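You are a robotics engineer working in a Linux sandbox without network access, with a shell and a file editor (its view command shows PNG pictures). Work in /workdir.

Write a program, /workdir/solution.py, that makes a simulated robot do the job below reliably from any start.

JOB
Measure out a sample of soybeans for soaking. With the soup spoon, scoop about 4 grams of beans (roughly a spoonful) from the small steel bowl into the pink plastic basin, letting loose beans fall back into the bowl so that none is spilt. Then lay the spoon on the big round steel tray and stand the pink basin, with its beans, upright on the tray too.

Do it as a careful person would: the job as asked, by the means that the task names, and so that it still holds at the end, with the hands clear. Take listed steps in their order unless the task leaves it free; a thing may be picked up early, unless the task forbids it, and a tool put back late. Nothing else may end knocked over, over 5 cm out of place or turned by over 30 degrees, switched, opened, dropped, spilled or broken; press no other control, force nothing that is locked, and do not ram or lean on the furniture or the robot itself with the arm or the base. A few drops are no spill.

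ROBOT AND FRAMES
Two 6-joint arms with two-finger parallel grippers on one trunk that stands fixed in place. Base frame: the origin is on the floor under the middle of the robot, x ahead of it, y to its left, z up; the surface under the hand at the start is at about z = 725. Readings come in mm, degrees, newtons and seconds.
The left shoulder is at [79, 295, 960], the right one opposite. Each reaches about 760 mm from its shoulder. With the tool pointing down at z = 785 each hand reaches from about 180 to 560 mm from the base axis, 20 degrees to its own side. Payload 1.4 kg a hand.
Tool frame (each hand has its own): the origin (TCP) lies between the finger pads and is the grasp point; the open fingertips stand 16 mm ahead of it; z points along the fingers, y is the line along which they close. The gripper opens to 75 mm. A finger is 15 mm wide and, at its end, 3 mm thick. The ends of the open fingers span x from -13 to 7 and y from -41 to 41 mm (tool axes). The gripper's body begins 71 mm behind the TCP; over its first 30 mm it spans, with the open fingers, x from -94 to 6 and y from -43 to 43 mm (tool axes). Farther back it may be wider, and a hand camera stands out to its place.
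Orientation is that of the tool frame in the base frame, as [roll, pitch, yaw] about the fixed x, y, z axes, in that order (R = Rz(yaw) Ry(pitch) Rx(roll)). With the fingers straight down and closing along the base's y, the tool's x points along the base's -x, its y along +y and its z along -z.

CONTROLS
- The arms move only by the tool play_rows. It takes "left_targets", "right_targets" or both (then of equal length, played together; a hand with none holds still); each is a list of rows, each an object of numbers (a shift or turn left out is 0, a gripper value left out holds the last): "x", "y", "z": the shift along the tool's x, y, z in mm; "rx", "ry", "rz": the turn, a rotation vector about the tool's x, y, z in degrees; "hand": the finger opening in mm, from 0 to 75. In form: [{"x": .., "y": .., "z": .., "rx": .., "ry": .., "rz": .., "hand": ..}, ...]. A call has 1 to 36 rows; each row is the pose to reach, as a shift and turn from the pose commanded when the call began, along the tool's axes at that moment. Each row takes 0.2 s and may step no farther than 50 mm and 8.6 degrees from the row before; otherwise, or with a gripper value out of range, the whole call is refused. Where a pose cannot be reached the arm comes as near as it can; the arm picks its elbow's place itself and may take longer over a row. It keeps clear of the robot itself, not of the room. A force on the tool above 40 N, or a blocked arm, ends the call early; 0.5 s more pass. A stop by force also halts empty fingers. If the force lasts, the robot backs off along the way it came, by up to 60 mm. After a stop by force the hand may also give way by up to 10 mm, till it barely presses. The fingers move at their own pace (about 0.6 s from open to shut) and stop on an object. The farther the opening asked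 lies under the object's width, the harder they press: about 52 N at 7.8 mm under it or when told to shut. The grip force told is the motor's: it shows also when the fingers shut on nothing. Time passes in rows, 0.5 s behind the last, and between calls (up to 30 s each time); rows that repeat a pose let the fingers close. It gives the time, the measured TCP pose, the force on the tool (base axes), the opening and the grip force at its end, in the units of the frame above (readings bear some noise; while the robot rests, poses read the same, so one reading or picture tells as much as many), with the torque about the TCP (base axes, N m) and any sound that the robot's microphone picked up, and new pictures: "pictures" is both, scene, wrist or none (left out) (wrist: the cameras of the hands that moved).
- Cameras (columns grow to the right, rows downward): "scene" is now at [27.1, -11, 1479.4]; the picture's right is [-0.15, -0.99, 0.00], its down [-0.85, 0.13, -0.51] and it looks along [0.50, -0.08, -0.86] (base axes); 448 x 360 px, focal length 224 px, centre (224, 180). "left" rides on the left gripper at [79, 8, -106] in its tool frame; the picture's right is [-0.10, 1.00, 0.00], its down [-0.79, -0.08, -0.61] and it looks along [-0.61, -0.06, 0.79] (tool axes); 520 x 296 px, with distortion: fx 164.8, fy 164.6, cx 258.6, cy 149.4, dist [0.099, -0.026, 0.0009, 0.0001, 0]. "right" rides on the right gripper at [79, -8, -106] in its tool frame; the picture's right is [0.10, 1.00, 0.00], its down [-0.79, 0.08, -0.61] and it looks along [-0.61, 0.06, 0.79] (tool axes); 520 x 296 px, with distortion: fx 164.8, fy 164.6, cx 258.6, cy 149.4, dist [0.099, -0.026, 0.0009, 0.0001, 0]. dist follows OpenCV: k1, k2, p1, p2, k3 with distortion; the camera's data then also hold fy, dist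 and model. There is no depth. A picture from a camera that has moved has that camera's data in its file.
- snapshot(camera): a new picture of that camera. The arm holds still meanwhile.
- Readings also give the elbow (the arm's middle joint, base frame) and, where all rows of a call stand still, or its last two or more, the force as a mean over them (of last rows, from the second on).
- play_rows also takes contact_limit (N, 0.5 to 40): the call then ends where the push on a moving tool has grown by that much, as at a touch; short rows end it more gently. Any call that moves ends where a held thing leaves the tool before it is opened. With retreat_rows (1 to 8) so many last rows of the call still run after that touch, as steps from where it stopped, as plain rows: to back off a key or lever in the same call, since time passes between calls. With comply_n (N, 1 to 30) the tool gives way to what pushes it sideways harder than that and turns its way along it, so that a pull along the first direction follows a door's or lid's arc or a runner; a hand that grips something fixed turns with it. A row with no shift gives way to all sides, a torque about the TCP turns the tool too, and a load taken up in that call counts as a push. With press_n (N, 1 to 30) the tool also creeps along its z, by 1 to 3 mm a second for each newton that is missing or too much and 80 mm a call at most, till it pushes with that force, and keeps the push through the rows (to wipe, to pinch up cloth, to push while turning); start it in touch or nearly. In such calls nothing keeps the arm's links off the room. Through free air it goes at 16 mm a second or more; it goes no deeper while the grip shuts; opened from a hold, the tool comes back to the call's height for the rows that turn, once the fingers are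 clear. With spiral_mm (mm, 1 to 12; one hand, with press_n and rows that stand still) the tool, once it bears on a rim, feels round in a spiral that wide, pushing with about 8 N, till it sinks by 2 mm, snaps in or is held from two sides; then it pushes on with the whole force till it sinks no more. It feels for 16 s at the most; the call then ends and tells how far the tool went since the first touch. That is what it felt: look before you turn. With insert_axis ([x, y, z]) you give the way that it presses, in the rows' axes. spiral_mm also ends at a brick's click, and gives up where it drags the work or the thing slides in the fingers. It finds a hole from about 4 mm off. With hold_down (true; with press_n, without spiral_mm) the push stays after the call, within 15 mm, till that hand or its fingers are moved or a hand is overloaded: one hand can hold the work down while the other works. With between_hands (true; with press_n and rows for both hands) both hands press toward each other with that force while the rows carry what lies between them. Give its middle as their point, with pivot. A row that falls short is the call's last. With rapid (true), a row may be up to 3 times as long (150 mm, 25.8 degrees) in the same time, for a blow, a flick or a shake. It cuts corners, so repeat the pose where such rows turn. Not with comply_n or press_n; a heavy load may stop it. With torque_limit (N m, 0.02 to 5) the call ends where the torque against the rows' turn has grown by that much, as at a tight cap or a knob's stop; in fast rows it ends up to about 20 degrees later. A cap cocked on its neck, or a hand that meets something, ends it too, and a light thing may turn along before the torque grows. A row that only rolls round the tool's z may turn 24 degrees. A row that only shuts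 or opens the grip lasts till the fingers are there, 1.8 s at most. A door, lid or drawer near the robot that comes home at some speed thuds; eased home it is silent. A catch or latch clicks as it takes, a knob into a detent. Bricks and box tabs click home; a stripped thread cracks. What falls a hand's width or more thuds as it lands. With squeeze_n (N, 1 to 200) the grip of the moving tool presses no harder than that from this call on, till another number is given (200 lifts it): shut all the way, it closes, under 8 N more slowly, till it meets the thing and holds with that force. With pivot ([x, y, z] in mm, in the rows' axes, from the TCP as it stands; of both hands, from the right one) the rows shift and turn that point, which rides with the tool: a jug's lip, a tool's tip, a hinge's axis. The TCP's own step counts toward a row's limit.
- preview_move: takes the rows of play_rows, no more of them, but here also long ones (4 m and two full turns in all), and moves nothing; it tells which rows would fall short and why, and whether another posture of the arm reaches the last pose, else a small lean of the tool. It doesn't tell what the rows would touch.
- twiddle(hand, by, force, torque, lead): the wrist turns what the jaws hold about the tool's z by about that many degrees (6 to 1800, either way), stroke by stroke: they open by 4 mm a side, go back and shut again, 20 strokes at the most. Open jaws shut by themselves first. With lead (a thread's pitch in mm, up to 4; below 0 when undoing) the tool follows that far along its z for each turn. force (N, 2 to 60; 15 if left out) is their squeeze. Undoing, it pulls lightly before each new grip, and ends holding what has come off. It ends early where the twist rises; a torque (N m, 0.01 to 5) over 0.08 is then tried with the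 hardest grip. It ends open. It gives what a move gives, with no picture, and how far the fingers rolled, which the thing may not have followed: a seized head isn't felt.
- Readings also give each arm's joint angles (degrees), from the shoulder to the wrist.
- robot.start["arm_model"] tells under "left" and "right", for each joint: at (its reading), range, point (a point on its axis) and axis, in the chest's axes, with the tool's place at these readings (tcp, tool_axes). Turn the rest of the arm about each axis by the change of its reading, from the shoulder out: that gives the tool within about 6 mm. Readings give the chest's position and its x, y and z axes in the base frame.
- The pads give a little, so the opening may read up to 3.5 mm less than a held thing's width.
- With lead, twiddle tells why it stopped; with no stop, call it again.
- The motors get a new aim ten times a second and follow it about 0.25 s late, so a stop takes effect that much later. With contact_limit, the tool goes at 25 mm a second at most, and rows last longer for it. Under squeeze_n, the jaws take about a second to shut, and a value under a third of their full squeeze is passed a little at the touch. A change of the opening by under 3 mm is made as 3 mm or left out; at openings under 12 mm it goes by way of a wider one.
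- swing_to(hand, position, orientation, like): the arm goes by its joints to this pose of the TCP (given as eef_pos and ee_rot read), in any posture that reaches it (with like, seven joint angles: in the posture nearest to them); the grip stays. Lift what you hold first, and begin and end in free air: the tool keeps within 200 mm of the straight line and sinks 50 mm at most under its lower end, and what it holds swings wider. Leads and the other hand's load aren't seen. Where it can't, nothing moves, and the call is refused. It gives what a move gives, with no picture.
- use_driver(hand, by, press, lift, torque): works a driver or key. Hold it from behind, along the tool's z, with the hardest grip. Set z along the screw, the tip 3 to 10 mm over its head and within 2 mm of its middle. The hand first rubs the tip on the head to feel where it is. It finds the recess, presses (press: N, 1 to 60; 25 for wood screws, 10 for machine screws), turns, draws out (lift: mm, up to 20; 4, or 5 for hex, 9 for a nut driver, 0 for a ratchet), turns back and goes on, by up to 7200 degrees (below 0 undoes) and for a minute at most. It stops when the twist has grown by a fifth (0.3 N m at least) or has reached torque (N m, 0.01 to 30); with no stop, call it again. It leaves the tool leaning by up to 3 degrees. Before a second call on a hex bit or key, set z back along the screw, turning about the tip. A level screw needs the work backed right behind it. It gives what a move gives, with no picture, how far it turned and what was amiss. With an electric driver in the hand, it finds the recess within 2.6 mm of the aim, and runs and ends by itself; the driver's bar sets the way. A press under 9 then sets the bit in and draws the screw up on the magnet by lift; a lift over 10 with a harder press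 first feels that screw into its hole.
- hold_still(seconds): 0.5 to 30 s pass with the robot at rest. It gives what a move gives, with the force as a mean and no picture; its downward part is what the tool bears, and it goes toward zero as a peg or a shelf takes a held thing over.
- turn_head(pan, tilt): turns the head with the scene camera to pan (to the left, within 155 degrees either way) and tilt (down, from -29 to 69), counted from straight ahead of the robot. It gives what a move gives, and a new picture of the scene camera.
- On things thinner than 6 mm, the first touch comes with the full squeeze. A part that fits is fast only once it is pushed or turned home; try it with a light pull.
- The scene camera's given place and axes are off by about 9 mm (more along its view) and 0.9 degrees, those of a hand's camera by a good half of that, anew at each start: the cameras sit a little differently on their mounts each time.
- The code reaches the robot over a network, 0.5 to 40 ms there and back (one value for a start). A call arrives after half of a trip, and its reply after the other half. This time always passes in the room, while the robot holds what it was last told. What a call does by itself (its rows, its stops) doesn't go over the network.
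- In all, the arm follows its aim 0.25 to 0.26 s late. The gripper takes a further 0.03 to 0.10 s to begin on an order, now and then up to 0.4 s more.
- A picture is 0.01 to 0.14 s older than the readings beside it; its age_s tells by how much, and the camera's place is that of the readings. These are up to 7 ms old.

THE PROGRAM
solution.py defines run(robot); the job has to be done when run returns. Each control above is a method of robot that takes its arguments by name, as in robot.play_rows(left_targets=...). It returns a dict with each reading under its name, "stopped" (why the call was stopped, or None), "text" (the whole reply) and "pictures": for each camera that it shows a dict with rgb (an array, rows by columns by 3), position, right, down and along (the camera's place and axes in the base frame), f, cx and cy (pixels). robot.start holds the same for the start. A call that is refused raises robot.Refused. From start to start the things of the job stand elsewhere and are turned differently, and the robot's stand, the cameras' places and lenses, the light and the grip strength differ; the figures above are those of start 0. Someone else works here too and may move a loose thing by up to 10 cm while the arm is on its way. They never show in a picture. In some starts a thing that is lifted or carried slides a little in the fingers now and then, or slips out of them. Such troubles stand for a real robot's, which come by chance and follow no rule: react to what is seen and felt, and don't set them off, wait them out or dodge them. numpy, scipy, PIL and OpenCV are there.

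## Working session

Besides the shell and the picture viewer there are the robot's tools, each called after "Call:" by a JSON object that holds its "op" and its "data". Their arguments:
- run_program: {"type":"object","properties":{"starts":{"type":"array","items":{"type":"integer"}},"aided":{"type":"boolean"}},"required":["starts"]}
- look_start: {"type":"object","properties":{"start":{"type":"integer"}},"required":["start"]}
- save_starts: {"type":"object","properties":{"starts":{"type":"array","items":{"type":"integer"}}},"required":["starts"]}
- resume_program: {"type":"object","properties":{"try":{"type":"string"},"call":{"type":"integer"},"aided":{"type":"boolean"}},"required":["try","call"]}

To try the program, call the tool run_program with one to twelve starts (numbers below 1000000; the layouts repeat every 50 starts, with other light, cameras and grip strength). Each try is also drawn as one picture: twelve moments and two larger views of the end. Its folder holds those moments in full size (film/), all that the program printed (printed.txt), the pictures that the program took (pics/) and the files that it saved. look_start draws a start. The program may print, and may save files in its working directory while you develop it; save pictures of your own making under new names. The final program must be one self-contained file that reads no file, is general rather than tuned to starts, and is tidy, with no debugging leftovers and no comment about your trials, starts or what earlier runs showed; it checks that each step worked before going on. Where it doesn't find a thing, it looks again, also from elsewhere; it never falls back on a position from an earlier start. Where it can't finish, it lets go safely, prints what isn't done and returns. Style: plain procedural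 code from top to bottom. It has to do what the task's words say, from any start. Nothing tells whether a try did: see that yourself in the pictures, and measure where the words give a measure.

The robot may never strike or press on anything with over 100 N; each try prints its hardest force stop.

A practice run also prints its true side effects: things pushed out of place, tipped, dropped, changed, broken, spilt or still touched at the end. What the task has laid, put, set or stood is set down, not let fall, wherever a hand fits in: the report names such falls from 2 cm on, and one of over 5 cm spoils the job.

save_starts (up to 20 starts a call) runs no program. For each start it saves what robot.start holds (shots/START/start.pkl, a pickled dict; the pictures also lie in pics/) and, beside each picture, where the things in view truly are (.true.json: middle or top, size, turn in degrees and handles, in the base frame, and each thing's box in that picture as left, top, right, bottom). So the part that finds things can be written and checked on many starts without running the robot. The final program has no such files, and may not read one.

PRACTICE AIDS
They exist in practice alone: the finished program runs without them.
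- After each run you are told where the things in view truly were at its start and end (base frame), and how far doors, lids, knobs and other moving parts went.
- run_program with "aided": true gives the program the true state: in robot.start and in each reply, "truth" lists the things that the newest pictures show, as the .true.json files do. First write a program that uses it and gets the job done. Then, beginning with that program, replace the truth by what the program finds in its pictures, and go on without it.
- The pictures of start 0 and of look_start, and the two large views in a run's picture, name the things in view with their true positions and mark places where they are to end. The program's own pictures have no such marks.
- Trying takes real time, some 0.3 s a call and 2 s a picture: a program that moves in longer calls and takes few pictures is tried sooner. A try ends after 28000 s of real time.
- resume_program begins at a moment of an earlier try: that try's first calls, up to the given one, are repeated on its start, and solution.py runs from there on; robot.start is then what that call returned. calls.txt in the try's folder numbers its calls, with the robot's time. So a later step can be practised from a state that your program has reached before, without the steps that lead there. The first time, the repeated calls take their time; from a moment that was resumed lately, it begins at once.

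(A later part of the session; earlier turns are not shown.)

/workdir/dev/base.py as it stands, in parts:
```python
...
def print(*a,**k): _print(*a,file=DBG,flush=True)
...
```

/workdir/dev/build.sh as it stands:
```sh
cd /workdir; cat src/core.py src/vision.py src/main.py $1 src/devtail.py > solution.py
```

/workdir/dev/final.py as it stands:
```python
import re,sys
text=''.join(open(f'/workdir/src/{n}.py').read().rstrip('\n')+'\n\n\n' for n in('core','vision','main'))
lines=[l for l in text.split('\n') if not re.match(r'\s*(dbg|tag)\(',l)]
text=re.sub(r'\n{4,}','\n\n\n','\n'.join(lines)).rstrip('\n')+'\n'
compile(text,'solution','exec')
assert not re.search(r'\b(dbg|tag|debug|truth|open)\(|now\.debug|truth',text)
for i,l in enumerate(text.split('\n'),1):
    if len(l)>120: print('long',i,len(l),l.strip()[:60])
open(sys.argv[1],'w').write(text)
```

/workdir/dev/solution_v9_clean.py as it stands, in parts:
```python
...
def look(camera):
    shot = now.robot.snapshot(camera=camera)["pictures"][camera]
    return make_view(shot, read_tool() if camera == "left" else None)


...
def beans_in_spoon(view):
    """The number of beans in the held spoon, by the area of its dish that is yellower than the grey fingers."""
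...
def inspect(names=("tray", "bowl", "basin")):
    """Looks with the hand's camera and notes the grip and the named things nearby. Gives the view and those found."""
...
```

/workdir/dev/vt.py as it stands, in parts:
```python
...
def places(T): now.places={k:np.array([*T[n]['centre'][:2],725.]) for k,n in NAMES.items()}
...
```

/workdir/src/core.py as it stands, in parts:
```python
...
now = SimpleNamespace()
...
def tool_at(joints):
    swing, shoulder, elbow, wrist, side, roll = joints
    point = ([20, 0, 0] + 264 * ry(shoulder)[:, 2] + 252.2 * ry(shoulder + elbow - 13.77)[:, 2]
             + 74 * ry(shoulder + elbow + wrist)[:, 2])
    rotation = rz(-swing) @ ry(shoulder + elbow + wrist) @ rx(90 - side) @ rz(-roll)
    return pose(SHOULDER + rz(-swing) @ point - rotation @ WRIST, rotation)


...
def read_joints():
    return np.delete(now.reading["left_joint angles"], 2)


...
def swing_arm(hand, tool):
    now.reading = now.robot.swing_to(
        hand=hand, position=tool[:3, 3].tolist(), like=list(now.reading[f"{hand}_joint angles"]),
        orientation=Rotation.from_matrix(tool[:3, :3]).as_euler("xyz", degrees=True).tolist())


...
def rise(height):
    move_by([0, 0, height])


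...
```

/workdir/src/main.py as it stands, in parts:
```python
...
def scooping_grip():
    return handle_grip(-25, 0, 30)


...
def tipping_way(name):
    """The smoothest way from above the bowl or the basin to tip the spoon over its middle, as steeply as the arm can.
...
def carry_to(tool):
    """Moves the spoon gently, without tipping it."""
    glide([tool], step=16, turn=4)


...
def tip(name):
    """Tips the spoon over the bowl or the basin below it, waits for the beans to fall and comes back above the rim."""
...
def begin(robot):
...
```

```bash
cd /workdir; cat dev/fin.py; cat dev/exp.py; grep -n -E "^\[|LOAD|COUNT|TIP|STROKE" runs/060_start918/dbg.txt | sed -n 15,50p | cut -c1-150; sed -n 15,25p src_v1/core.py
```

```text
# per run: the last counting view and the view after the basin was stood down, both from above
exec(open('/workdir/dev/vt.py').read())
import re
ims=[]
for run in sys.argv[1:]:
    L=pickle.load(open(run+'/log.pkl','rb')); last=0; want=None
    for l in open(run+'/dbg.txt').read().split('\n'):
        m=re.match(r'\[(\d+)\]',l)
        if m: last=int(m.group(1))
        if l.startswith('COUNT') and 'None' not in l: want=(last,l[6:10])
    pair={}
    for i,tag,v,T in logged(run):
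        if i==want[0] or tag=='stood':
            c=L[i+1][1]['basin']; cells,lab,seen=top_view(v,v.free,c,65,c[2]+6,0.5)
            im=(cv2.cvtColor(lab,cv2.COLOR_Lab2BGR)*255).astype(np.uint8)[:260,:260].copy()
            cv2.putText(im,f"{run.split('start')[1]}/{i} {want[1] if i==want[0] else tag}",(2,12),0,.45,(255,255,0),1); pair[i==want[0]]=im
    ims+=[pair[True],pair.get(False,pair[True]*0)]
sheet(ims,6)
def run(robot):
    begin(robot)
    now.camera_error = -np.array([4.5, 1.3, 0])
    now.command = now.aim = tool_at(read_joints())
    now.last_known = now.aim[:3, 3]
    swing_arm("left", now.command)
    survey(); take_spoon(); put_spoon(turning_spot())
33:[15] play_rows grasp t=17.2 p=[436.5, 327.9, 745.2] F=[-5.8, -2.1, 7.2] w=33.6
35:[16] play_rows grasp t=17.9 p=[435.8, 327.8, 746.4] F=[5.6, 3.4, -1.5] w=33.4
36:[17] play_rows grasp t=19.3 p=[432.5, 327.2, 745.5] F=[2.0, 2.7, -0.1] w=11.0
37:[18] play_rows grasp t=20.8 p=[436.0, 328.4, 824.9] F=[1.1, 0.4, -4.0] w=11.0
39:[19] snapshot lifted t=None p=None F=None w=None
42:[20] play_rows lifted t=28.4 p=[513.0, 360.7, 827.0] F=[-3.4, -0.5, 0.9] w=11.0
44:[21] play_rows lifted t=29.1 p=[510.4, 361.5, 826.9] F=[3.0, 0.1, -0.5] w=11.0
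46:[22] snapshot at basin t=None p=None F=None w=None
50:COUNT 0 0.0
52:STROKE 70 -5 0.0
53:[23] play_rows at basin t=32.9 p=[480.6, 60.6, 841.8] F=[-5.1, 4.3, 1.1] w=11.0
55:[24] snapshot at bowl t=None p=None F=None w=None
58:STROKE 73 0 0.0
59:[25] play_rows at bowl t=34.0 p=[482.1, 73.3, 831.5] F=[-8.3, 7.5, 0.2] w=11.0
61:[26] snapshot at bowl t=None p=None F=None w=None
64:STROKE 76 0 0.0
66:[27] play_rows scoop t=37.8 p=[475.1, 58.2, 852.1] F=[-11.7, 4.5, -1.6] w=11.0
68:[28] play_rows scoop t=41.5 p=[479.9, 68.5, 821.7] F=[-3.3, 2.6, -1.7] w=11.0
70:[29] play_rows scoop t=43.6 p=[476.7, 71.4, 847.7] F=[4.7, -3.0, -1.5] w=11.0
73:[30] play_rows scoop t=46.2 p=[490.3, 67.0, 848.1] F=[-11.9, 8.1, -0.7] w=11.0
75:[31] snapshot at bowl t=None p=None F=None w=None
78:LOAD bowl 7.3
80:[32] play_rows at bowl t=50.7 p=[603.1, 290.5, 840.6] F=[12.7, -2.3, -0.5] w=11.0
82:[33] snapshot at basin t=None p=None F=None w=None
85:LOAD basin 6.8
87:[34] play_rows tip t=57.7 p=[567.9, 365.7, 853.3] F=[-0.2, -1.1, 1.1] w=11.0
89:[35] play_rows tip t=62.4 p=[596.7, 279.7, 836.8] F=[-0.7, 0.7, 1.3] w=11.0
91:TIP basin
92:[36] play_rows tip t=64.5 p=[502.0, 305.1, 832.1] F=[-2.8, 1.0, -0.4] w=11.0
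94:[37] snapshot at basin t=None p=None F=None w=None
98:COUNT 7 0.0
101:[38] play_rows at basin t=68.9 p=[461.6, -100.5, 829.9] F=[-2.5, 1.8, 1.3] w=11.0
103:[39] snapshot at tray t=None p=None F=None w=None
107:[40] play_rows lay t=70.2 p=[473.4, -101.9, 826.5] F=[-5.9, 9.6, -0.4] w=11.0
109:[41] play_rows lay t=72.2 p=[473.2, -99.8, 766.8] F=[-5.8, 7.6, 3.1] w=11.0
111:[42] play_rows lay t=73.5 p=[475.1, -101.7, 755.8] F=[-3.0, 4.7, 2.6] w=11.0
RADII = {"bowl": (68.0, 60.0), "basin": (77.0,), "tray": (171.0,)}
BASIN_FLOOR, BASIN_SLOPE = 49.0, 22.0

# The spoon's frame lies under its middle, x toward the dish and z up.
TIP = np.array([67.5, 0.0, 13.0])

# A soybean weighs about half a gram.
BEANS_WANTED = 8
BEAN_AREA = 55.0

# The left arm: shoulder, joint ranges less a margin, and the lag of each joint by friction.
```

```bash
cd /workdir; cat > dev/exp2.py <<'E'
def run(robot):
    begin(robot)
    now.camera_error = -np.array(CAL)
    now.command = now.aim = tool_at(read_joints())
    swing_arm("left", now.command)
    now.places = {"bowl": np.array([520., 100, 725]), "tray": np.array([460., -128, 725]), "basin": np.array([612., 327, 725])}
    now.held, now.grip = "spoon", scooping_grip()
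    v, _ = inspect([])
    print("in spoon", beans_in_spoon(v))
    now.places["basin"] = np.array([470., 290, 715])
    carry_to(tool_at(tipping_way("basin")[0, 3:]))
    tip("basin")
    v, _ = inspect([])
    print("in spoon after", beans_in_spoon(v))
    rise(40); look("left")
E
c=$(grep CALIB runs/060_start918/dbg.txt | sed 's/CALIB \[\s*//; s/\].*//; s/\s\+/,/g'); echo "CAL=[$c]" >> dev/exp2.py; tail -1 dev/exp2.py; sh dev/build.sh dev/exp2.py; sed -n 29,34p runs/060_start918/calls.txt | cut -c1-150
```

```text
CAL=[5.9,-6.7,0.8]
29 43.6 s play_rows
30 46.2 s play_rows
31 46.2 s snapshot
32 50.7 s play_rows
33 50.8 s snapshot
34 57.7 s play_rows
```

Call:
{"op": "resume_program", "data": {"try": "060_start918", "call": 30, "aided": true}}

```text
start 918: the program ran to its end; ended at 62 s after 8 calls; force stops 0; side effects: spilled 4 ml or g; spoon is still touched; something was spilt; picture: runs/061_start918/film.png
truly, at the start (base frame, mm): soup spoon middle [432.0, 305.0, 731.0], turned -5.0 degrees; steel bowl middle [520.0, 100.0, 755.0], turned 90.0 degrees; plastic basin middle [612.0, 327.0, 751.0], turned 174.0 degrees; round tray middle [460.0, -128.0, 735.0], turned 90.0 degrees
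truly, at the end (base frame, mm): soup spoon middle [467.0, 248.0, 857.0], turned 164.0 degrees; steel bowl middle [520.0, 100.0, 755.0], turned 90.0 degrees; plastic basin middle [612.0, 327.0, 751.0], turned 174.0 degrees; round tray middle [460.0, -128.0, 735.0], turned 90.0 degrees; tea cup middle [502.0, -569.0, 781.0], turned 90.0 degrees; tea cup middle [508.0, -645.0, 781.0], turned 90.0 degrees
in spoon 7.8835235
in spoon after 0.0
```

```bash
cd /workdir; ls runs/061_start918/pics; python3 - <<'E'
import glob,cv2,numpy as np
f=sorted(glob.glob('/workdir/runs/061_start918/pics/*left.png'))
ims=[cv2.resize(cv2.imread(x),None,fx=2,fy=2,interpolation=cv2.INTER_CUBIC) for x in f[-2:]]
cv2.imwrite('/workdir/dev/m0.png',np.vstack(ims))
E
```

```text
040_left.json
040_left.png
045_left.json
045_left.png
048_left.json
048_left.png
```

View /workdir/dev/m0.png

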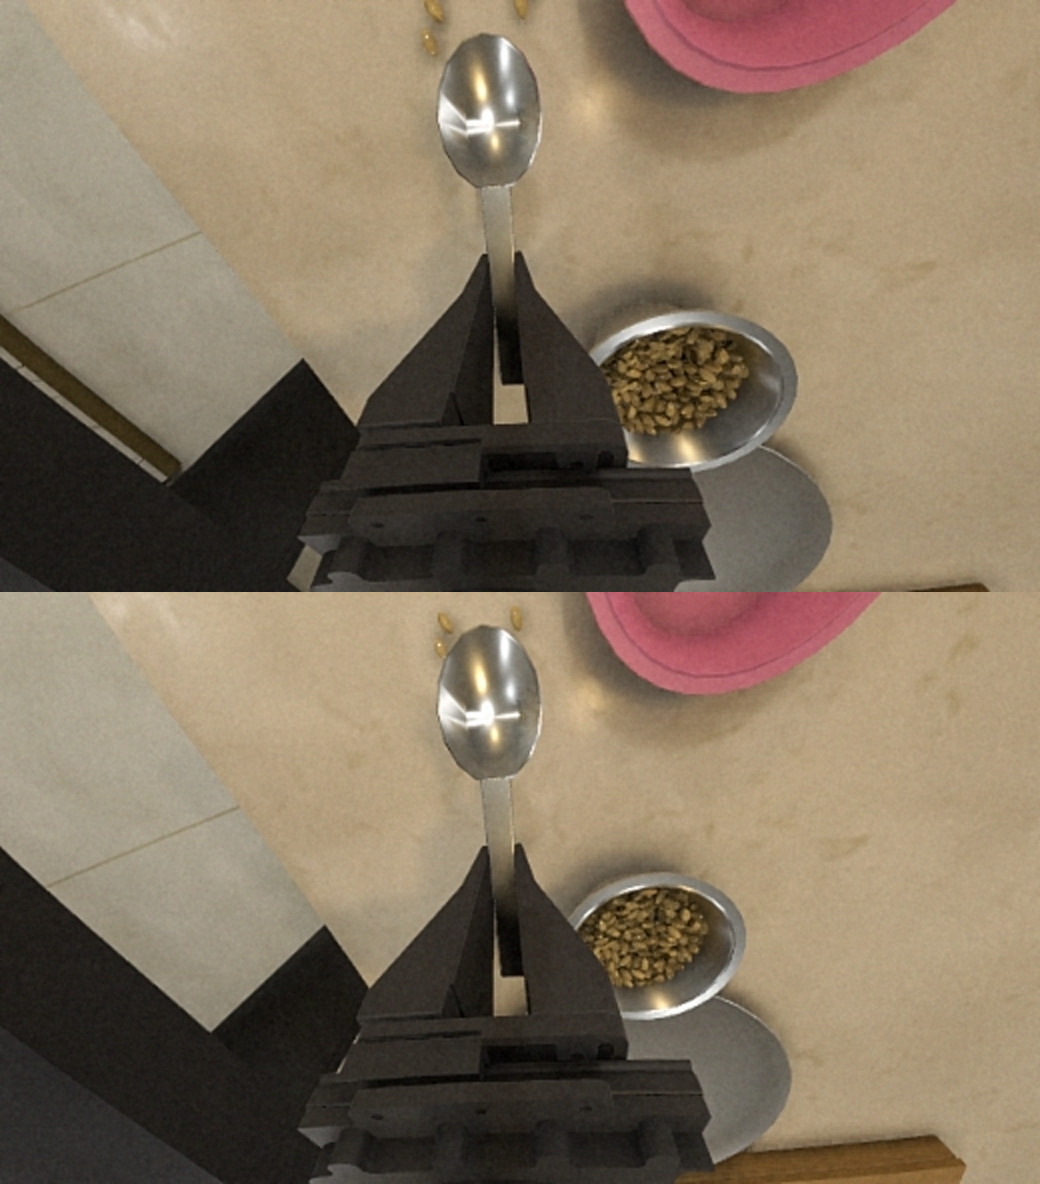

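```bash
cd /workdir; mkdir -p src_v10 && cp src/*.py src_v10/; python3 dev/final.py /tmp/final.py && cp /tmp/final.py solution.py && cp /tmp/final.py dev/solution_v10_clean.py; md5sum solution.py; wc -l solution.py; python3 -m pyflakes solution.py 2>&1 | head; diff dev/solution_v9_clean.py solution.py; grep -n -i -E "\bstart [0-9]|trial|debug|earlier run|truth|pickle|open\(" solution.py
```

```text
0c7c229d6447150822b4a262cdc41597  solution.py
1439 solution.py
python3.13: No module named pyflakes
355a356,360
> def ease_off():
>     """Takes the push off the ground, so that the fingertips can slide over it."""
>     play([raised(now.command, read_tool()[2, 3] - now.command[2, 3])])
> 
> 
929a935
>     ease_off()
949a956
>     ease_off()
490:        trials = np.concatenate([best, np.repeat(best, 30, 0) + generator.normal(size=(360, 6)) * spread * scale])
491:        turns = start[:3, :3] @ Rotation.from_rotvec(trials[:, 3:], degrees=True).as_matrix()
492:        shifts = apply(start, trials[:, :3])
494:        match, seen = outline_match(view, free, points.reshape(len(trials), -1, 2, 3))
495:        order = np.argsort(0.01 * np.sum((trials / slack) ** 2, 1) - match)
496:        best = trials[order[:12]]
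```

Call:
{"op": "run_program", "data": {"starts": [3001,3005,3009,3012,3017,3020,3024,3029,3033,3037,3043,3048]}}

```text
start 3001: the program ran to its end; ended at 322 s after 168 calls; force stops 0; side effects: none; picture: runs/062_start3001/film.png
truly, at the start (base frame, mm): soup spoon middle [280.0, 233.0, 731.0], turned 42.0 degrees; steel bowl middle [465.0, 87.0, 755.0], turned -178.0 degrees; plastic basin middle [481.0, 276.0, 751.0], turned -53.0 degrees; round tray middle [360.0, -178.0, 735.0], turned 90.0 degrees
truly, at the end (base frame, mm): soup spoon middle [394.0, -161.0, 735.0], turned 99.0 degrees; steel bowl middle [465.0, 87.0, 755.0], turned -178.0 degrees; plastic basin middle [343.0, -247.0, 755.0], turned -109.0 degrees; round tray middle [360.0, -178.0, 735.0], turned 90.0 degrees; tea cup middle [401.0, -619.0, 781.0], turned 90.0 degrees; tea cup middle [408.0, -695.0, 781.0], turned 90.0 degrees; tea tray middle [515.0, -550.0, 742.0], turned 87.0 degrees; tea cup middle [472.0, -698.0, 781.0], turned 90.0 degrees; teapot lid middle [568.0, -666.0, 888.0], turned -120.0 degrees; teapot middle [569.0, -663.0, 818.0], turned -120.0 degrees
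Done: the basin holds about 3.8 g and stands on the tray with the spoon.

start 3005: the program ran to its end; ended at 257 s after 134 calls; force stops 0; side effects: none; picture: runs/062_start3005/film.png
truly, at the start (base frame, mm): soup spoon middle [239.0, 139.0, 731.0], turned 37.0 degrees; steel bowl middle [420.0, 100.0, 755.0], turned 90.0 degrees; plastic basin middle [485.0, 246.0, 751.0], turned -91.0 degrees; round tray middle [360.0, -128.0, 735.0], turned 90.0 degrees
truly, at the end (base frame, mm): soup spoon middle [400.0, -93.0, 735.0], turned 103.0 degrees; steel bowl middle [420.0, 100.0, 755.0], turned 90.0 degrees; plastic basin middle [349.0, -198.0, 755.0], turned -134.0 degrees; round tray middle [360.0, -128.0, 735.0], turned 90.0 degrees; tea cup middle [401.0, -569.0, 781.0], turned 90.0 degrees; tea cup middle [408.0, -645.0, 781.0], turned 90.0 degrees; tea cup middle [472.0, -648.0, 781.0], turned 90.0 degrees; tea tray middle [515.0, -500.0, 742.0], turned 87.0 degrees; teapot lid middle [568.0, -616.0, 888.0], turned -120.0 degrees; teapot middle [569.0, -613.0, 818.0], turned -120.0 degrees; garlic clove middle [385.0, -770.0, 732.0], turned 111.0 degrees
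Done: the basin holds about 3.8 g and stands on the tray with the spoon.

start 3009: the program ran to its end; ended at 213 s after 109 calls; force stops 0; side effects: none; picture: runs/062_start3009/film.png
truly, at the start (base frame, mm): soup spoon middle [339.0, 129.0, 731.0], turned -9.0 degrees; steel bowl middle [494.0, 45.0, 755.0], turned -18.0 degrees; plastic basin middle [674.0, 188.0, 751.0], turned 156.0 degrees; round tray middle [460.0, -228.0, 735.0], turned 90.0 degrees
truly, at the end (base frame, mm): soup spoon middle [509.0, -183.0, 735.0], turned 108.0 degrees; steel bowl middle [494.0, 45.0, 755.0], turned -18.0 degrees; plastic basin middle [381.0, -238.0, 755.0], turned 100.0 degrees; round tray middle [460.0, -227.0, 735.0], turned 90.0 degrees; tea cup middle [502.0, -669.0, 781.0], turned 90.0 degrees
Done: the basin holds about 3.8 g and stands on the tray with the spoon.

start 3012: the program ran to its end; ended at 382 s after 187 calls; force stops 0; side effects: none; picture: runs/062_start3012/film.png
truly, at the start (base frame, mm): soup spoon middle [255.0, 290.0, 731.0], turned 118.0 degrees; steel bowl middle [470.0, 100.0, 755.0], turned 90.0 degrees; plastic basin middle [504.0, 378.0, 751.0], turned 64.0 degrees; round tray middle [410.0, -128.0, 735.0], turned 90.0 degrees
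truly, at the end (base frame, mm): soup spoon middle [451.0, -101.0, 735.0], turned 104.0 degrees; steel bowl middle [470.0, 100.0, 755.0], turned 90.0 degrees; plastic basin middle [410.0, -207.0, 755.0], turned 3.0 degrees; round tray middle [410.0, -128.0, 735.0], turned 90.0 degrees; tea cup middle [451.0, -569.0, 781.0], turned 90.0 degrees; tea cup middle [458.0, -645.0, 781.0], turned 90.0 degrees; tea cup middle [522.0, -648.0, 781.0], turned 90.0 degrees; tea tray middle [565.0, -500.0, 742.0], turned 87.0 degrees; teapot lid middle [618.0, -616.0, 888.0], turned -120.0 degrees
Done: the basin holds about 4.3 g and stands on the tray with the spoon.

start 3017: the program ran to its end; ended at 407 s after 187 calls; force stops 0; side effects: none; picture: runs/062_start3017/film.png
truly, at the start (base frame, mm): soup spoon middle [331.0, 104.0, 731.0], turned -32.0 degrees; steel bowl middle [470.0, 50.0, 755.0], turned 90.0 degrees; plastic basin middle [554.0, 290.0, 751.0], turned 30.0 degrees; round tray middle [410.0, -178.0, 735.0], turned 90.0 degrees
truly, at the end (base frame, mm): soup spoon middle [447.0, -148.0, 735.0], turned 103.0 degrees; steel bowl middle [470.0, 50.0, 755.0], turned 90.0 degrees; plastic basin middle [388.0, -242.0, 755.0], turned -16.0 degrees; round tray middle [409.0, -177.0, 735.0], turned 90.0 degrees; tea cup middle [451.0, -619.0, 781.0], turned 90.0 degrees; tea cup middle [458.0, -695.0, 781.0], turned 90.0 degrees; tea tray middle [565.0, -550.0, 742.0], turned 87.0 degrees; tea cup middle [522.0, -698.0, 781.0], turned 90.0 degrees
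Done: the basin holds about 4.3 g and stands on the tray with the spoon.

start 3020: the program ran to its end; ended at 369 s after 185 calls; force stops 0; side effects: none; picture: runs/062_start3020/film.png
truly, at the start (base frame, mm): soup spoon middle [247.0, 290.0, 731.0], turned 63.0 degrees; steel bowl middle [420.0, 50.0, 755.0], turned 90.0 degrees; plastic basin middle [492.0, 300.0, 751.0], turned -10.0 degrees; round tray middle [360.0, -178.0, 735.0], turned 90.0 degrees
truly, at the end (base frame, mm): soup spoon middle [401.0, -150.0, 735.0], turned 94.0 degrees; steel bowl middle [420.0, 50.0, 755.0], turned 90.0 degrees; plastic basin middle [343.0, -247.0, 755.0], turned -67.0 degrees; round tray middle [360.0, -178.0, 735.0], turned 90.0 degrees; tea cup middle [402.0, -619.0, 781.0], turned 90.0 degrees; tea cup middle [408.0, -695.0, 781.0], turned 90.0 degrees; tea tray middle [515.0, -550.0, 742.0], turned 87.0 degrees; tea cup middle [473.0, -698.0, 781.0], turned 90.0 degrees; teapot lid middle [568.0, -666.0, 888.0], turned -120.0 degrees; teapot middle [570.0, -663.0, 818.0], turned -120.0 degrees
Done: the basin holds about 3.8 g and stands on the tray with the spoon.

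start 3024: the program ran to its end; ended at 297 s after 147 calls; force stops 0; side effects: none; picture: runs/062_start3024/film.png
truly, at the start (base frame, mm): soup spoon middle [438.0, 263.0, 731.0], turned 35.0 degrees; steel bowl middle [520.0, 50.0, 755.0], turned 90.0 degrees; plastic basin middle [637.0, 231.0, 751.0], turned 124.0 degrees; round tray middle [460.0, -178.0, 735.0], turned 90.0 degrees
truly, at the end (base frame, mm): soup spoon middle [492.0, -153.0, 735.0], turned 103.0 degrees; steel bowl middle [520.0, 50.0, 755.0], turned 90.0 degrees; plastic basin middle [422.0, -250.0, 755.0], turned 77.0 degrees; round tray middle [460.0, -178.0, 735.0], turned 90.0 degrees; tea cup middle [502.0, -619.0, 781.0], turned 90.0 degrees; tea cup middle [508.0, -695.0, 781.0], turned 90.0 degrees
Done: the basin holds about 3.8 g and stands on the tray with the spoon.

start 3029: the program ran to its end; ended at 277 s after 155 calls; force stops 0; side effects: none; picture: runs/062_start3029/film.png
truly, at the start (base frame, mm): soup spoon middle [315.0, 158.0, 731.0], turned 72.0 degrees; steel bowl middle [520.0, 0.0, 755.0], turned 90.0 degrees; plastic basin middle [672.0, 177.0, 751.0], turned -100.0 degrees; round tray middle [460.0, -228.0, 735.0], turned 90.0 degrees
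truly, at the end (base frame, mm): soup spoon middle [491.0, -158.0, 735.0], turned 105.0 degrees; steel bowl middle [520.0, 0.0, 755.0], turned 90.0 degrees; plastic basin middle [422.0, -263.0, 755.0], turned -142.0 degrees; round tray middle [460.0, -228.0, 735.0], turned 90.0 degrees; tea cup middle [501.0, -669.0, 781.0], turned 90.0 degrees
Done: the basin holds about 4.9 g and stands on the tray with the spoon.

start 3033: the program ran to its end; ended at 408 s after 204 calls; force stops 0; side effects: none; picture: runs/062_start3033/film.png
truly, at the start (base frame, mm): soup spoon middle [371.0, 143.0, 731.0], turned 47.0 degrees; steel bowl middle [583.0, 70.0, 755.0], turned -175.0 degrees; plastic basin middle [529.0, 337.0, 751.0], turned 160.0 degrees; round tray middle [460.0, -178.0, 735.0], turned 90.0 degrees
truly, at the end (base frame, mm): soup spoon middle [496.0, -128.0, 735.0], turned 102.0 degrees; steel bowl middle [583.0, 70.0, 755.0], turned -175.0 degrees; plastic basin middle [423.0, -227.0, 755.0], turned 106.0 degrees; round tray middle [460.0, -178.0, 735.0], turned 90.0 degrees; tea cup middle [502.0, -619.0, 781.0], turned 90.0 degrees; tea cup middle [508.0, -695.0, 781.0], turned 90.0 degrees
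Done: the basin holds about 4.3 g and stands on the tray with the spoon.

start 3037: the program ran to its end; ended at 225 s after 113 calls; force stops 0; side effects: none; picture: runs/062_start3037/film.png
truly, at the start (base frame, mm): soup spoon middle [369.0, 290.0, 731.0], turned 133.0 degrees; steel bowl middle [470.0, 50.0, 755.0], turned 90.0 degrees; plastic basin middle [627.0, 242.0, 751.0], turned 165.0 degrees; round tray middle [410.0, -178.0, 735.0], turned 90.0 degrees
truly, at the end (base frame, mm): soup spoon middle [448.0, -151.0, 735.0], turned 99.0 degrees; steel bowl middle [470.0, 50.0, 755.0], turned 90.0 degrees; plastic basin middle [379.0, -248.0, 755.0], turned 116.0 degrees; round tray middle [410.0, -178.0, 735.0], turned 90.0 degrees; tea cup middle [452.0, -619.0, 781.0], turned 90.0 degrees; tea cup middle [458.0, -695.0, 781.0], turned 90.0 degrees; tea tray middle [565.0, -550.0, 742.0], turned 87.0 degrees; tea cup middle [523.0, -698.0, 781.0], turned 90.0 degrees
Done: the basin holds about 4.3 g and stands on the tray with the spoon.

start 3043: the program ran to its end; ended at 259 s after 141 calls; force stops 0; side effects: none; picture: runs/062_start3043/film.png
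truly, at the start (base frame, mm): soup spoon middle [282.0, 217.0, 731.0], turned 59.0 degrees; steel bowl middle [470.0, 100.0, 755.0], turned 90.0 degrees; plastic basin middle [592.0, 303.0, 751.0], turned -91.0 degrees; round tray middle [410.0, -128.0, 735.0], turned 90.0 degrees
truly, at the end (base frame, mm): soup spoon middle [454.0, -111.0, 735.0], turned 101.0 degrees; steel bowl middle [470.0, 100.0, 755.0], turned 90.0 degrees; plastic basin middle [389.0, -204.0, 755.0], turned -142.0 degrees; round tray middle [410.0, -128.0, 735.0], turned 90.0 degrees; tea cup middle [452.0, -569.0, 781.0], turned 90.0 degrees; tea cup middle [458.0, -645.0, 781.0], turned 90.0 degrees; tea cup middle [523.0, -648.0, 781.0], turned 90.0 degrees; tea tray middle [565.0, -500.0, 742.0], turned 87.0 degrees; teapot lid middle [618.0, -616.0, 888.0], turned -120.0 degrees
Done: the basin holds about 3.8 g and stands on the tray with the spoon.

start 3048: the program ran to its end; ended at 266 s after 149 calls; force stops 0; side effects: none; picture: runs/062_start3048/film.png
truly, at the start (base frame, mm): soup spoon middle [299.0, 203.0, 731.0], turned -91.0 degrees; steel bowl middle [470.0, 0.0, 755.0], turned 90.0 degrees; plastic basin middle [501.0, 226.0, 751.0], turned 24.0 degrees; round tray middle [410.0, -228.0, 735.0], turned 90.0 degrees
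truly, at the end (base frame, mm): soup spoon middle [444.0, -191.0, 735.0], turned 93.0 degrees; steel bowl middle [470.0, 0.0, 755.0], turned 90.0 degrees; plastic basin middle [353.0, -276.0, 755.0], turned -21.0 degrees; round tray middle [410.0, -228.0, 735.0], turned 90.0 degrees; tea cup middle [452.0, -669.0, 781.0], turned 90.0 degrees; tea cup middle [458.0, -745.0, 781.0], turned 90.0 degrees; tea tray middle [565.0, -600.0, 742.0], turned 87.0 degrees
Done: the basin holds about 4.3 g and stands on the tray with the spoon.
```

```bash
cd /workdir; cat dev/fin2.py; python3 -W ignore dev/fin2.py runs/062_*; for d in runs/062_*; do echo "$d scene pics: $(ls $d/pics | grep -c 'scene.png')  swings: $(grep -c swing_to $d/calls.txt) heads: $(grep -c turn_head $d/calls.txt)"; done; cat dev/t73.py
```

```text
# per run (clean build): crop of the last hand pictures around the pink basin
import sys,glob,json,cv2,numpy as np
ims=[]
for run in sys.argv[1:]:
    fs=sorted(glob.glob(run+'/pics/*_left.png'))
    for f in fs[::-1][:1]:
        im=cv2.imread(f); lab=cv2.cvtColor(im.astype(np.float32)/255,cv2.COLOR_BGR2Lab)
        m=((lab[...,1]>18)&(lab[...,2]<lab[...,1])).astype(np.uint8)
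        n,l,st,c=cv2.connectedComponentsWithStats(cv2.morphologyEx(m,cv2.MORPH_CLOSE,np.ones((7,7))))
        if n<2: crop=im
        else:
            k=1+np.argmax(st[1:,4]); x,y,w,h=st[k,:4]; cx,cy=x+w//2,y+h//2; r=int(max(w,h)*0.45)
            crop=cv2.getRectSubPix(im,(2*r,2*r),(float(cx),float(cy)))
        crop=cv2.resize(crop,(380,380),interpolation=cv2.INTER_CUBIC)
        p=open(run+'/printed.txt').read()
        import re
        g=re.search(r'about ([\d.]+) g',p)
        cv2.putText(crop,f"{run.split('start')[1]} {g.group(1) if g else '-'}g",(3,16),0,.6,(255,255,0),2); ims.append(crop)
ims+=[ims[0]*0]*(-len(ims)%4)
cv2.imwrite('dev/m0.png',np.vstack([np.hstack(ims[i:i+4]) for i in range(0,len(ims),4)]))
runs/062_start3001 scene pics: 4  swings: 2 heads: 0
runs/062_start3005 scene pics: 4  swings: 2 heads: 0
runs/062_start3009 scene pics: 4  swings: 2 heads: 0
runs/062_start3012 scene pics: 4  swings: 2 heads: 0
runs/062_start3017 scene pics: 4  swings: 2 heads: 0
runs/062_start3020 scene pics: 7  swings: 2 heads: 1
runs/062_start3024 scene pics: 4  swings: 2 heads: 0
runs/062_start3029 scene pics: 7  swings: 2 heads: 0
runs/062_start3033 scene pics: 4  swings: 2 heads: 0
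runs/062_start3037 scene pics: 4  swings: 2 heads: 0
runs/062_start3043 scene pics: 4  swings: 2 heads: 0
runs/062_start3048 scene pics: 4  swings: 2 heads: 0
import sys,glob,cv2,numpy as np,os
fs=[f for f in sorted(glob.glob(sys.argv[1]+'/pics/*.png')) if 'right' not in f][int(sys.argv[2]):int(sys.argv[3])]
ims=[]
for f in fs:
    im=cv2.resize(cv2.imread(f),(390,222)); cv2.putText(im,os.path.basename(f)[:-4],(3,16),0,.55,(0,255,0),2); ims.append(im)
ims+=[ims[0]*0]*(-len(ims)%4)
cv2.imwrite('dev/m0.png',np.vstack([np.hstack(ims[i:i+4]) for i in range(0,len(ims),4)]))
```

View /workdir/dev/m0.png

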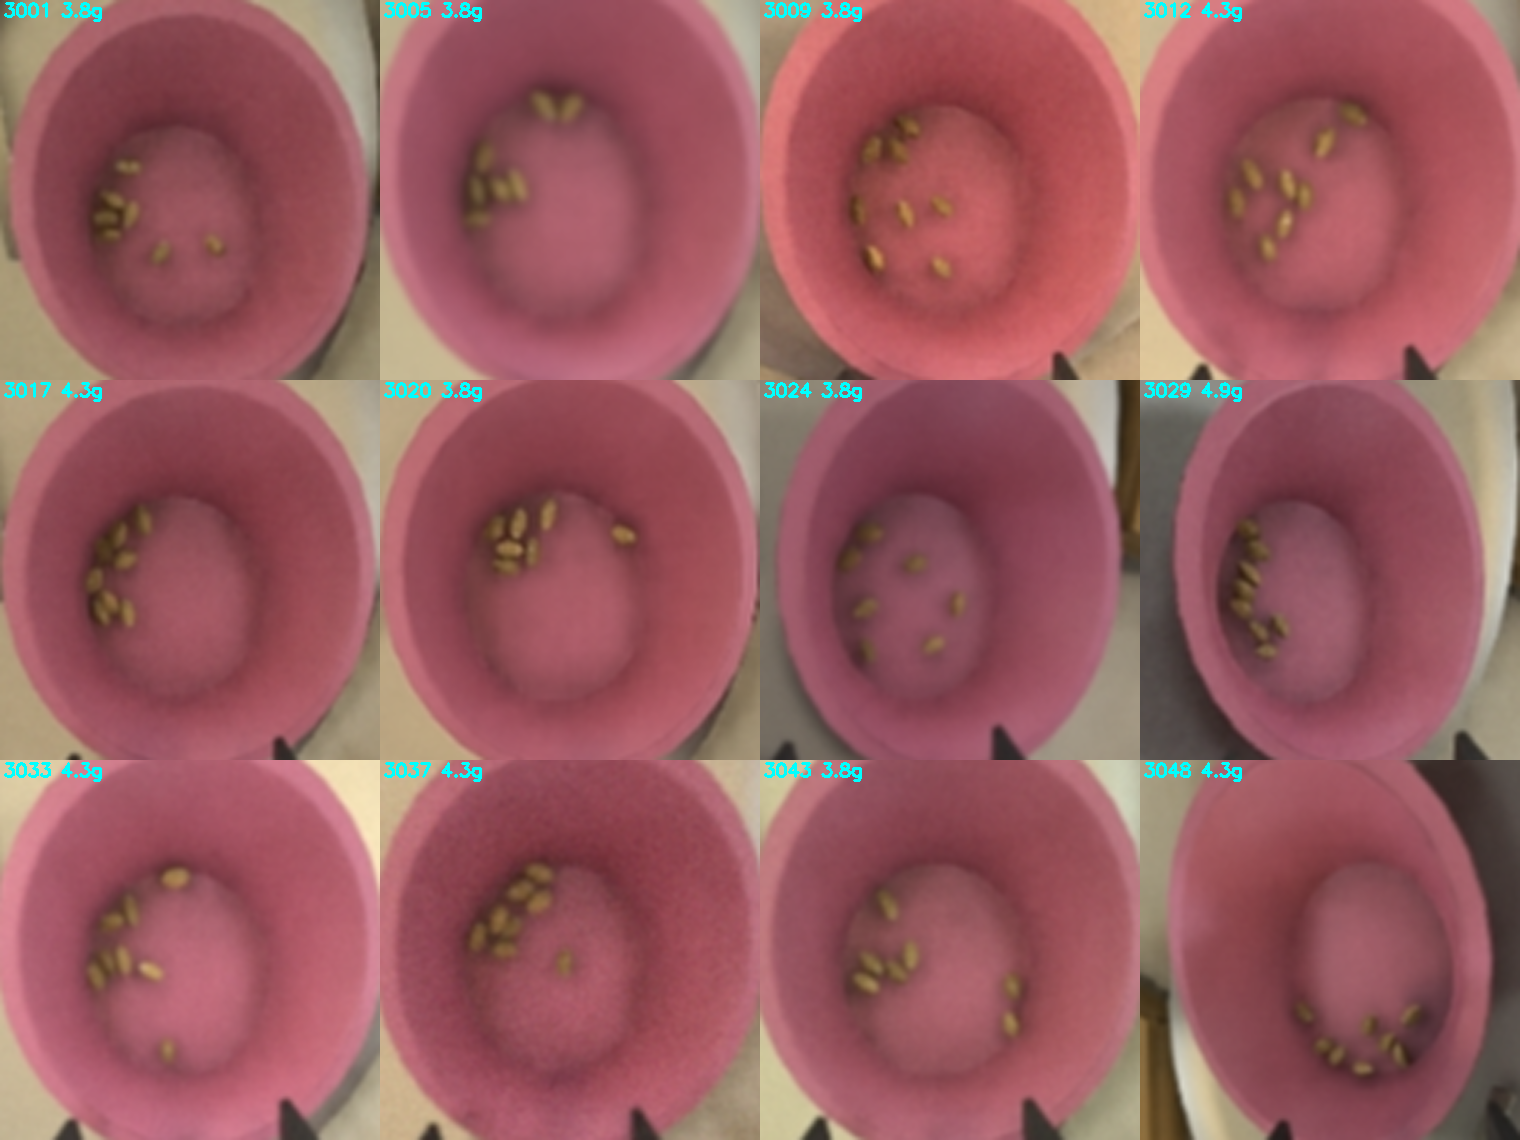

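```bash
cd /workdir; for r in 3020 3029; do ls runs/062_start$r/pics | grep png | grep -v right | sed 's/.png//' | tr '\n' ' '; echo; done; python3 dev/t73.py runs/062_start3020 2 26; cp dev/m0.png dev/m1.png; python3 dev/t73.py runs/062_start3029 2 26; sed -n 1,60p runs/062_start3020/calls.txt | tr '\n' ';'; echo; sed -n 1,70p runs/062_start3029/calls.txt | tr '\n' ';'
```

```text
000_left 000_scene 004_scene 006_scene 008_scene 009_scene 011_left 015_left 018_left 021_scene 023_left 027_left 036_left 049_left 052_left 062_left 066_left 069_left 076_left 078_left 084_left 086_left 093_left 095_left 102_left 104_left 110_left 113_left 118_left 120_left 126_left 131_left 133_left 139_left 142_left 147_left 149_left 155_left 160_left 162_left 168_left 170_left 175_left 177_left 187_left 190_left 193_left 199_left 201_left 203_left 205_left 215_left 217_left 220_scene 
000_left 000_scene 004_scene 006_scene 008_left 012_left 020_left 033_left 036_left 046_left 050_left 052_left 055_left 061_left 064_left 070_left 072_left 075_left 081_left 086_left 089_left 095_left 098_left 106_scene 109_left 111_left 113_left 116_left 118_left 121_scene 124_left 126_left 129_left 132_scene 134_left 144_left 148_left 151_left 156_left 159_left 161_left 163_left 176_left 179_left 181_left 183_scene 
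1 1.9 s swing_to;2 3.2 s swing_to;3 4.0 s play_rows;4 4.0 s snapshot;5 5.1 s play_rows;6 5.1 s snapshot;7 7.0 s play_rows;8 8.3 s turn_head;9 8.3 s snapshot;10 11.9 s play_rows;11 11.9 s snapshot;12 14.5 s play_rows;13 15.6 s play_rows;14 15.6 s snapshot;15 17.9 s play_rows;16 18.8 s play_rows;17 18.8 s snapshot;18 23.1 s play_rows;19 23.1 s snapshot;20 25.8 s play_rows;21 25.8 s snapshot;22 28.5 s play_rows;23 29.6 s play_rows;24 29.6 s snapshot;25 31.3 s play_rows;26 32.6 s play_rows;27 33.5 s play_rows;28 34.4 s play_rows;29 35.1 s play_rows;30 36.5 s play_rows;31 38.0 s play_rows;32 38.0 s snapshot;33 40.7 s play_rows;34 42.6 s play_rows;35 43.9 s play_rows;36 44.8 s play_rows;37 45.7 s play_rows;38 46.4 s play_rows;39 47.8 s play_rows;40 49.1 s play_rows;41 55.0 s play_rows;42 55.0 s snapshot;43 57.3 s play_rows;44 58.4 s play_rows;45 58.4 s snapshot;46 60.6 s play_rows;47 61.9 s play_rows;48 62.8 s play_rows;49 63.7 s play_rows;50 64.4 s play_rows;51 65.8 s play_rows;52 67.3 s play_rows;53 67.3 s snapshot;54 72.3 s play_rows;55 73.1 s play_rows;56 73.1 s snapshot;57 78.3 s play_rows;58 78.3 s snapshot;59 81.9 s play_rows;60 85.6 s play_rows;
1 1.6 s swing_to;2 3.0 s swing_to;3 3.7 s play_rows;4 3.7 s snapshot;5 4.8 s play_rows;6 4.8 s snapshot;7 8.8 s play_rows;8 8.8 s snapshot;9 11.0 s play_rows;10 12.1 s play_rows;11 12.1 s snapshot;12 13.9 s play_rows;13 15.2 s play_rows;14 16.2 s play_rows;15 16.9 s play_rows;16 18.2 s play_rows;17 19.7 s play_rows;18 19.7 s snapshot;19 22.6 s play_rows;20 24.3 s play_rows;21 25.6 s play_rows;22 26.6 s play_rows;23 27.5 s play_rows;24 28.2 s play_rows;25 29.5 s play_rows;26 30.8 s play_rows;27 36.9 s play_rows;28 36.9 s snapshot;29 39.2 s play_rows;30 40.3 s play_rows;31 40.3 s snapshot;32 42.2 s play_rows;33 43.5 s play_rows;34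 44.5 s play_rows;35 45.4 s play_rows;36 46.1 s play_rows;37 47.4 s play_rows;38 48.9 s play_rows;39 48.9 s snapshot;40 56.5 s play_rows;41 57.2 s play_rows;42 57.2 s snapshot;43 60.7 s play_rows;44 60.7 s snapshot;45 61.8 s play_rows;46 61.8 s snapshot;47 65.1 s play_rows;48 68.8 s play_rows;49 70.7 s play_rows;50 73.4 s play_rows;51 73.4 s snapshot;52 77.4 s play_rows;53 77.4 s snapshot;54 84.5 s play_rows;55 89.4 s play_rows;56 91.1 s play_rows;57 91.1 s snapshot;58 92.8 s play_rows;59 92.8 s snapshot;60 96.7 s play_rows;61 96.7 s snapshot;62 100.0 s play_rows;63 103.5 s play_rows;64 105.4 s play_rows;65 108.1 s play_rows;66 108.1 s snapshot;67 115.7 s play_rows;68 120.5 s play_rows;69 121.7 s play_rows;70 121.7 s snapshot;
```

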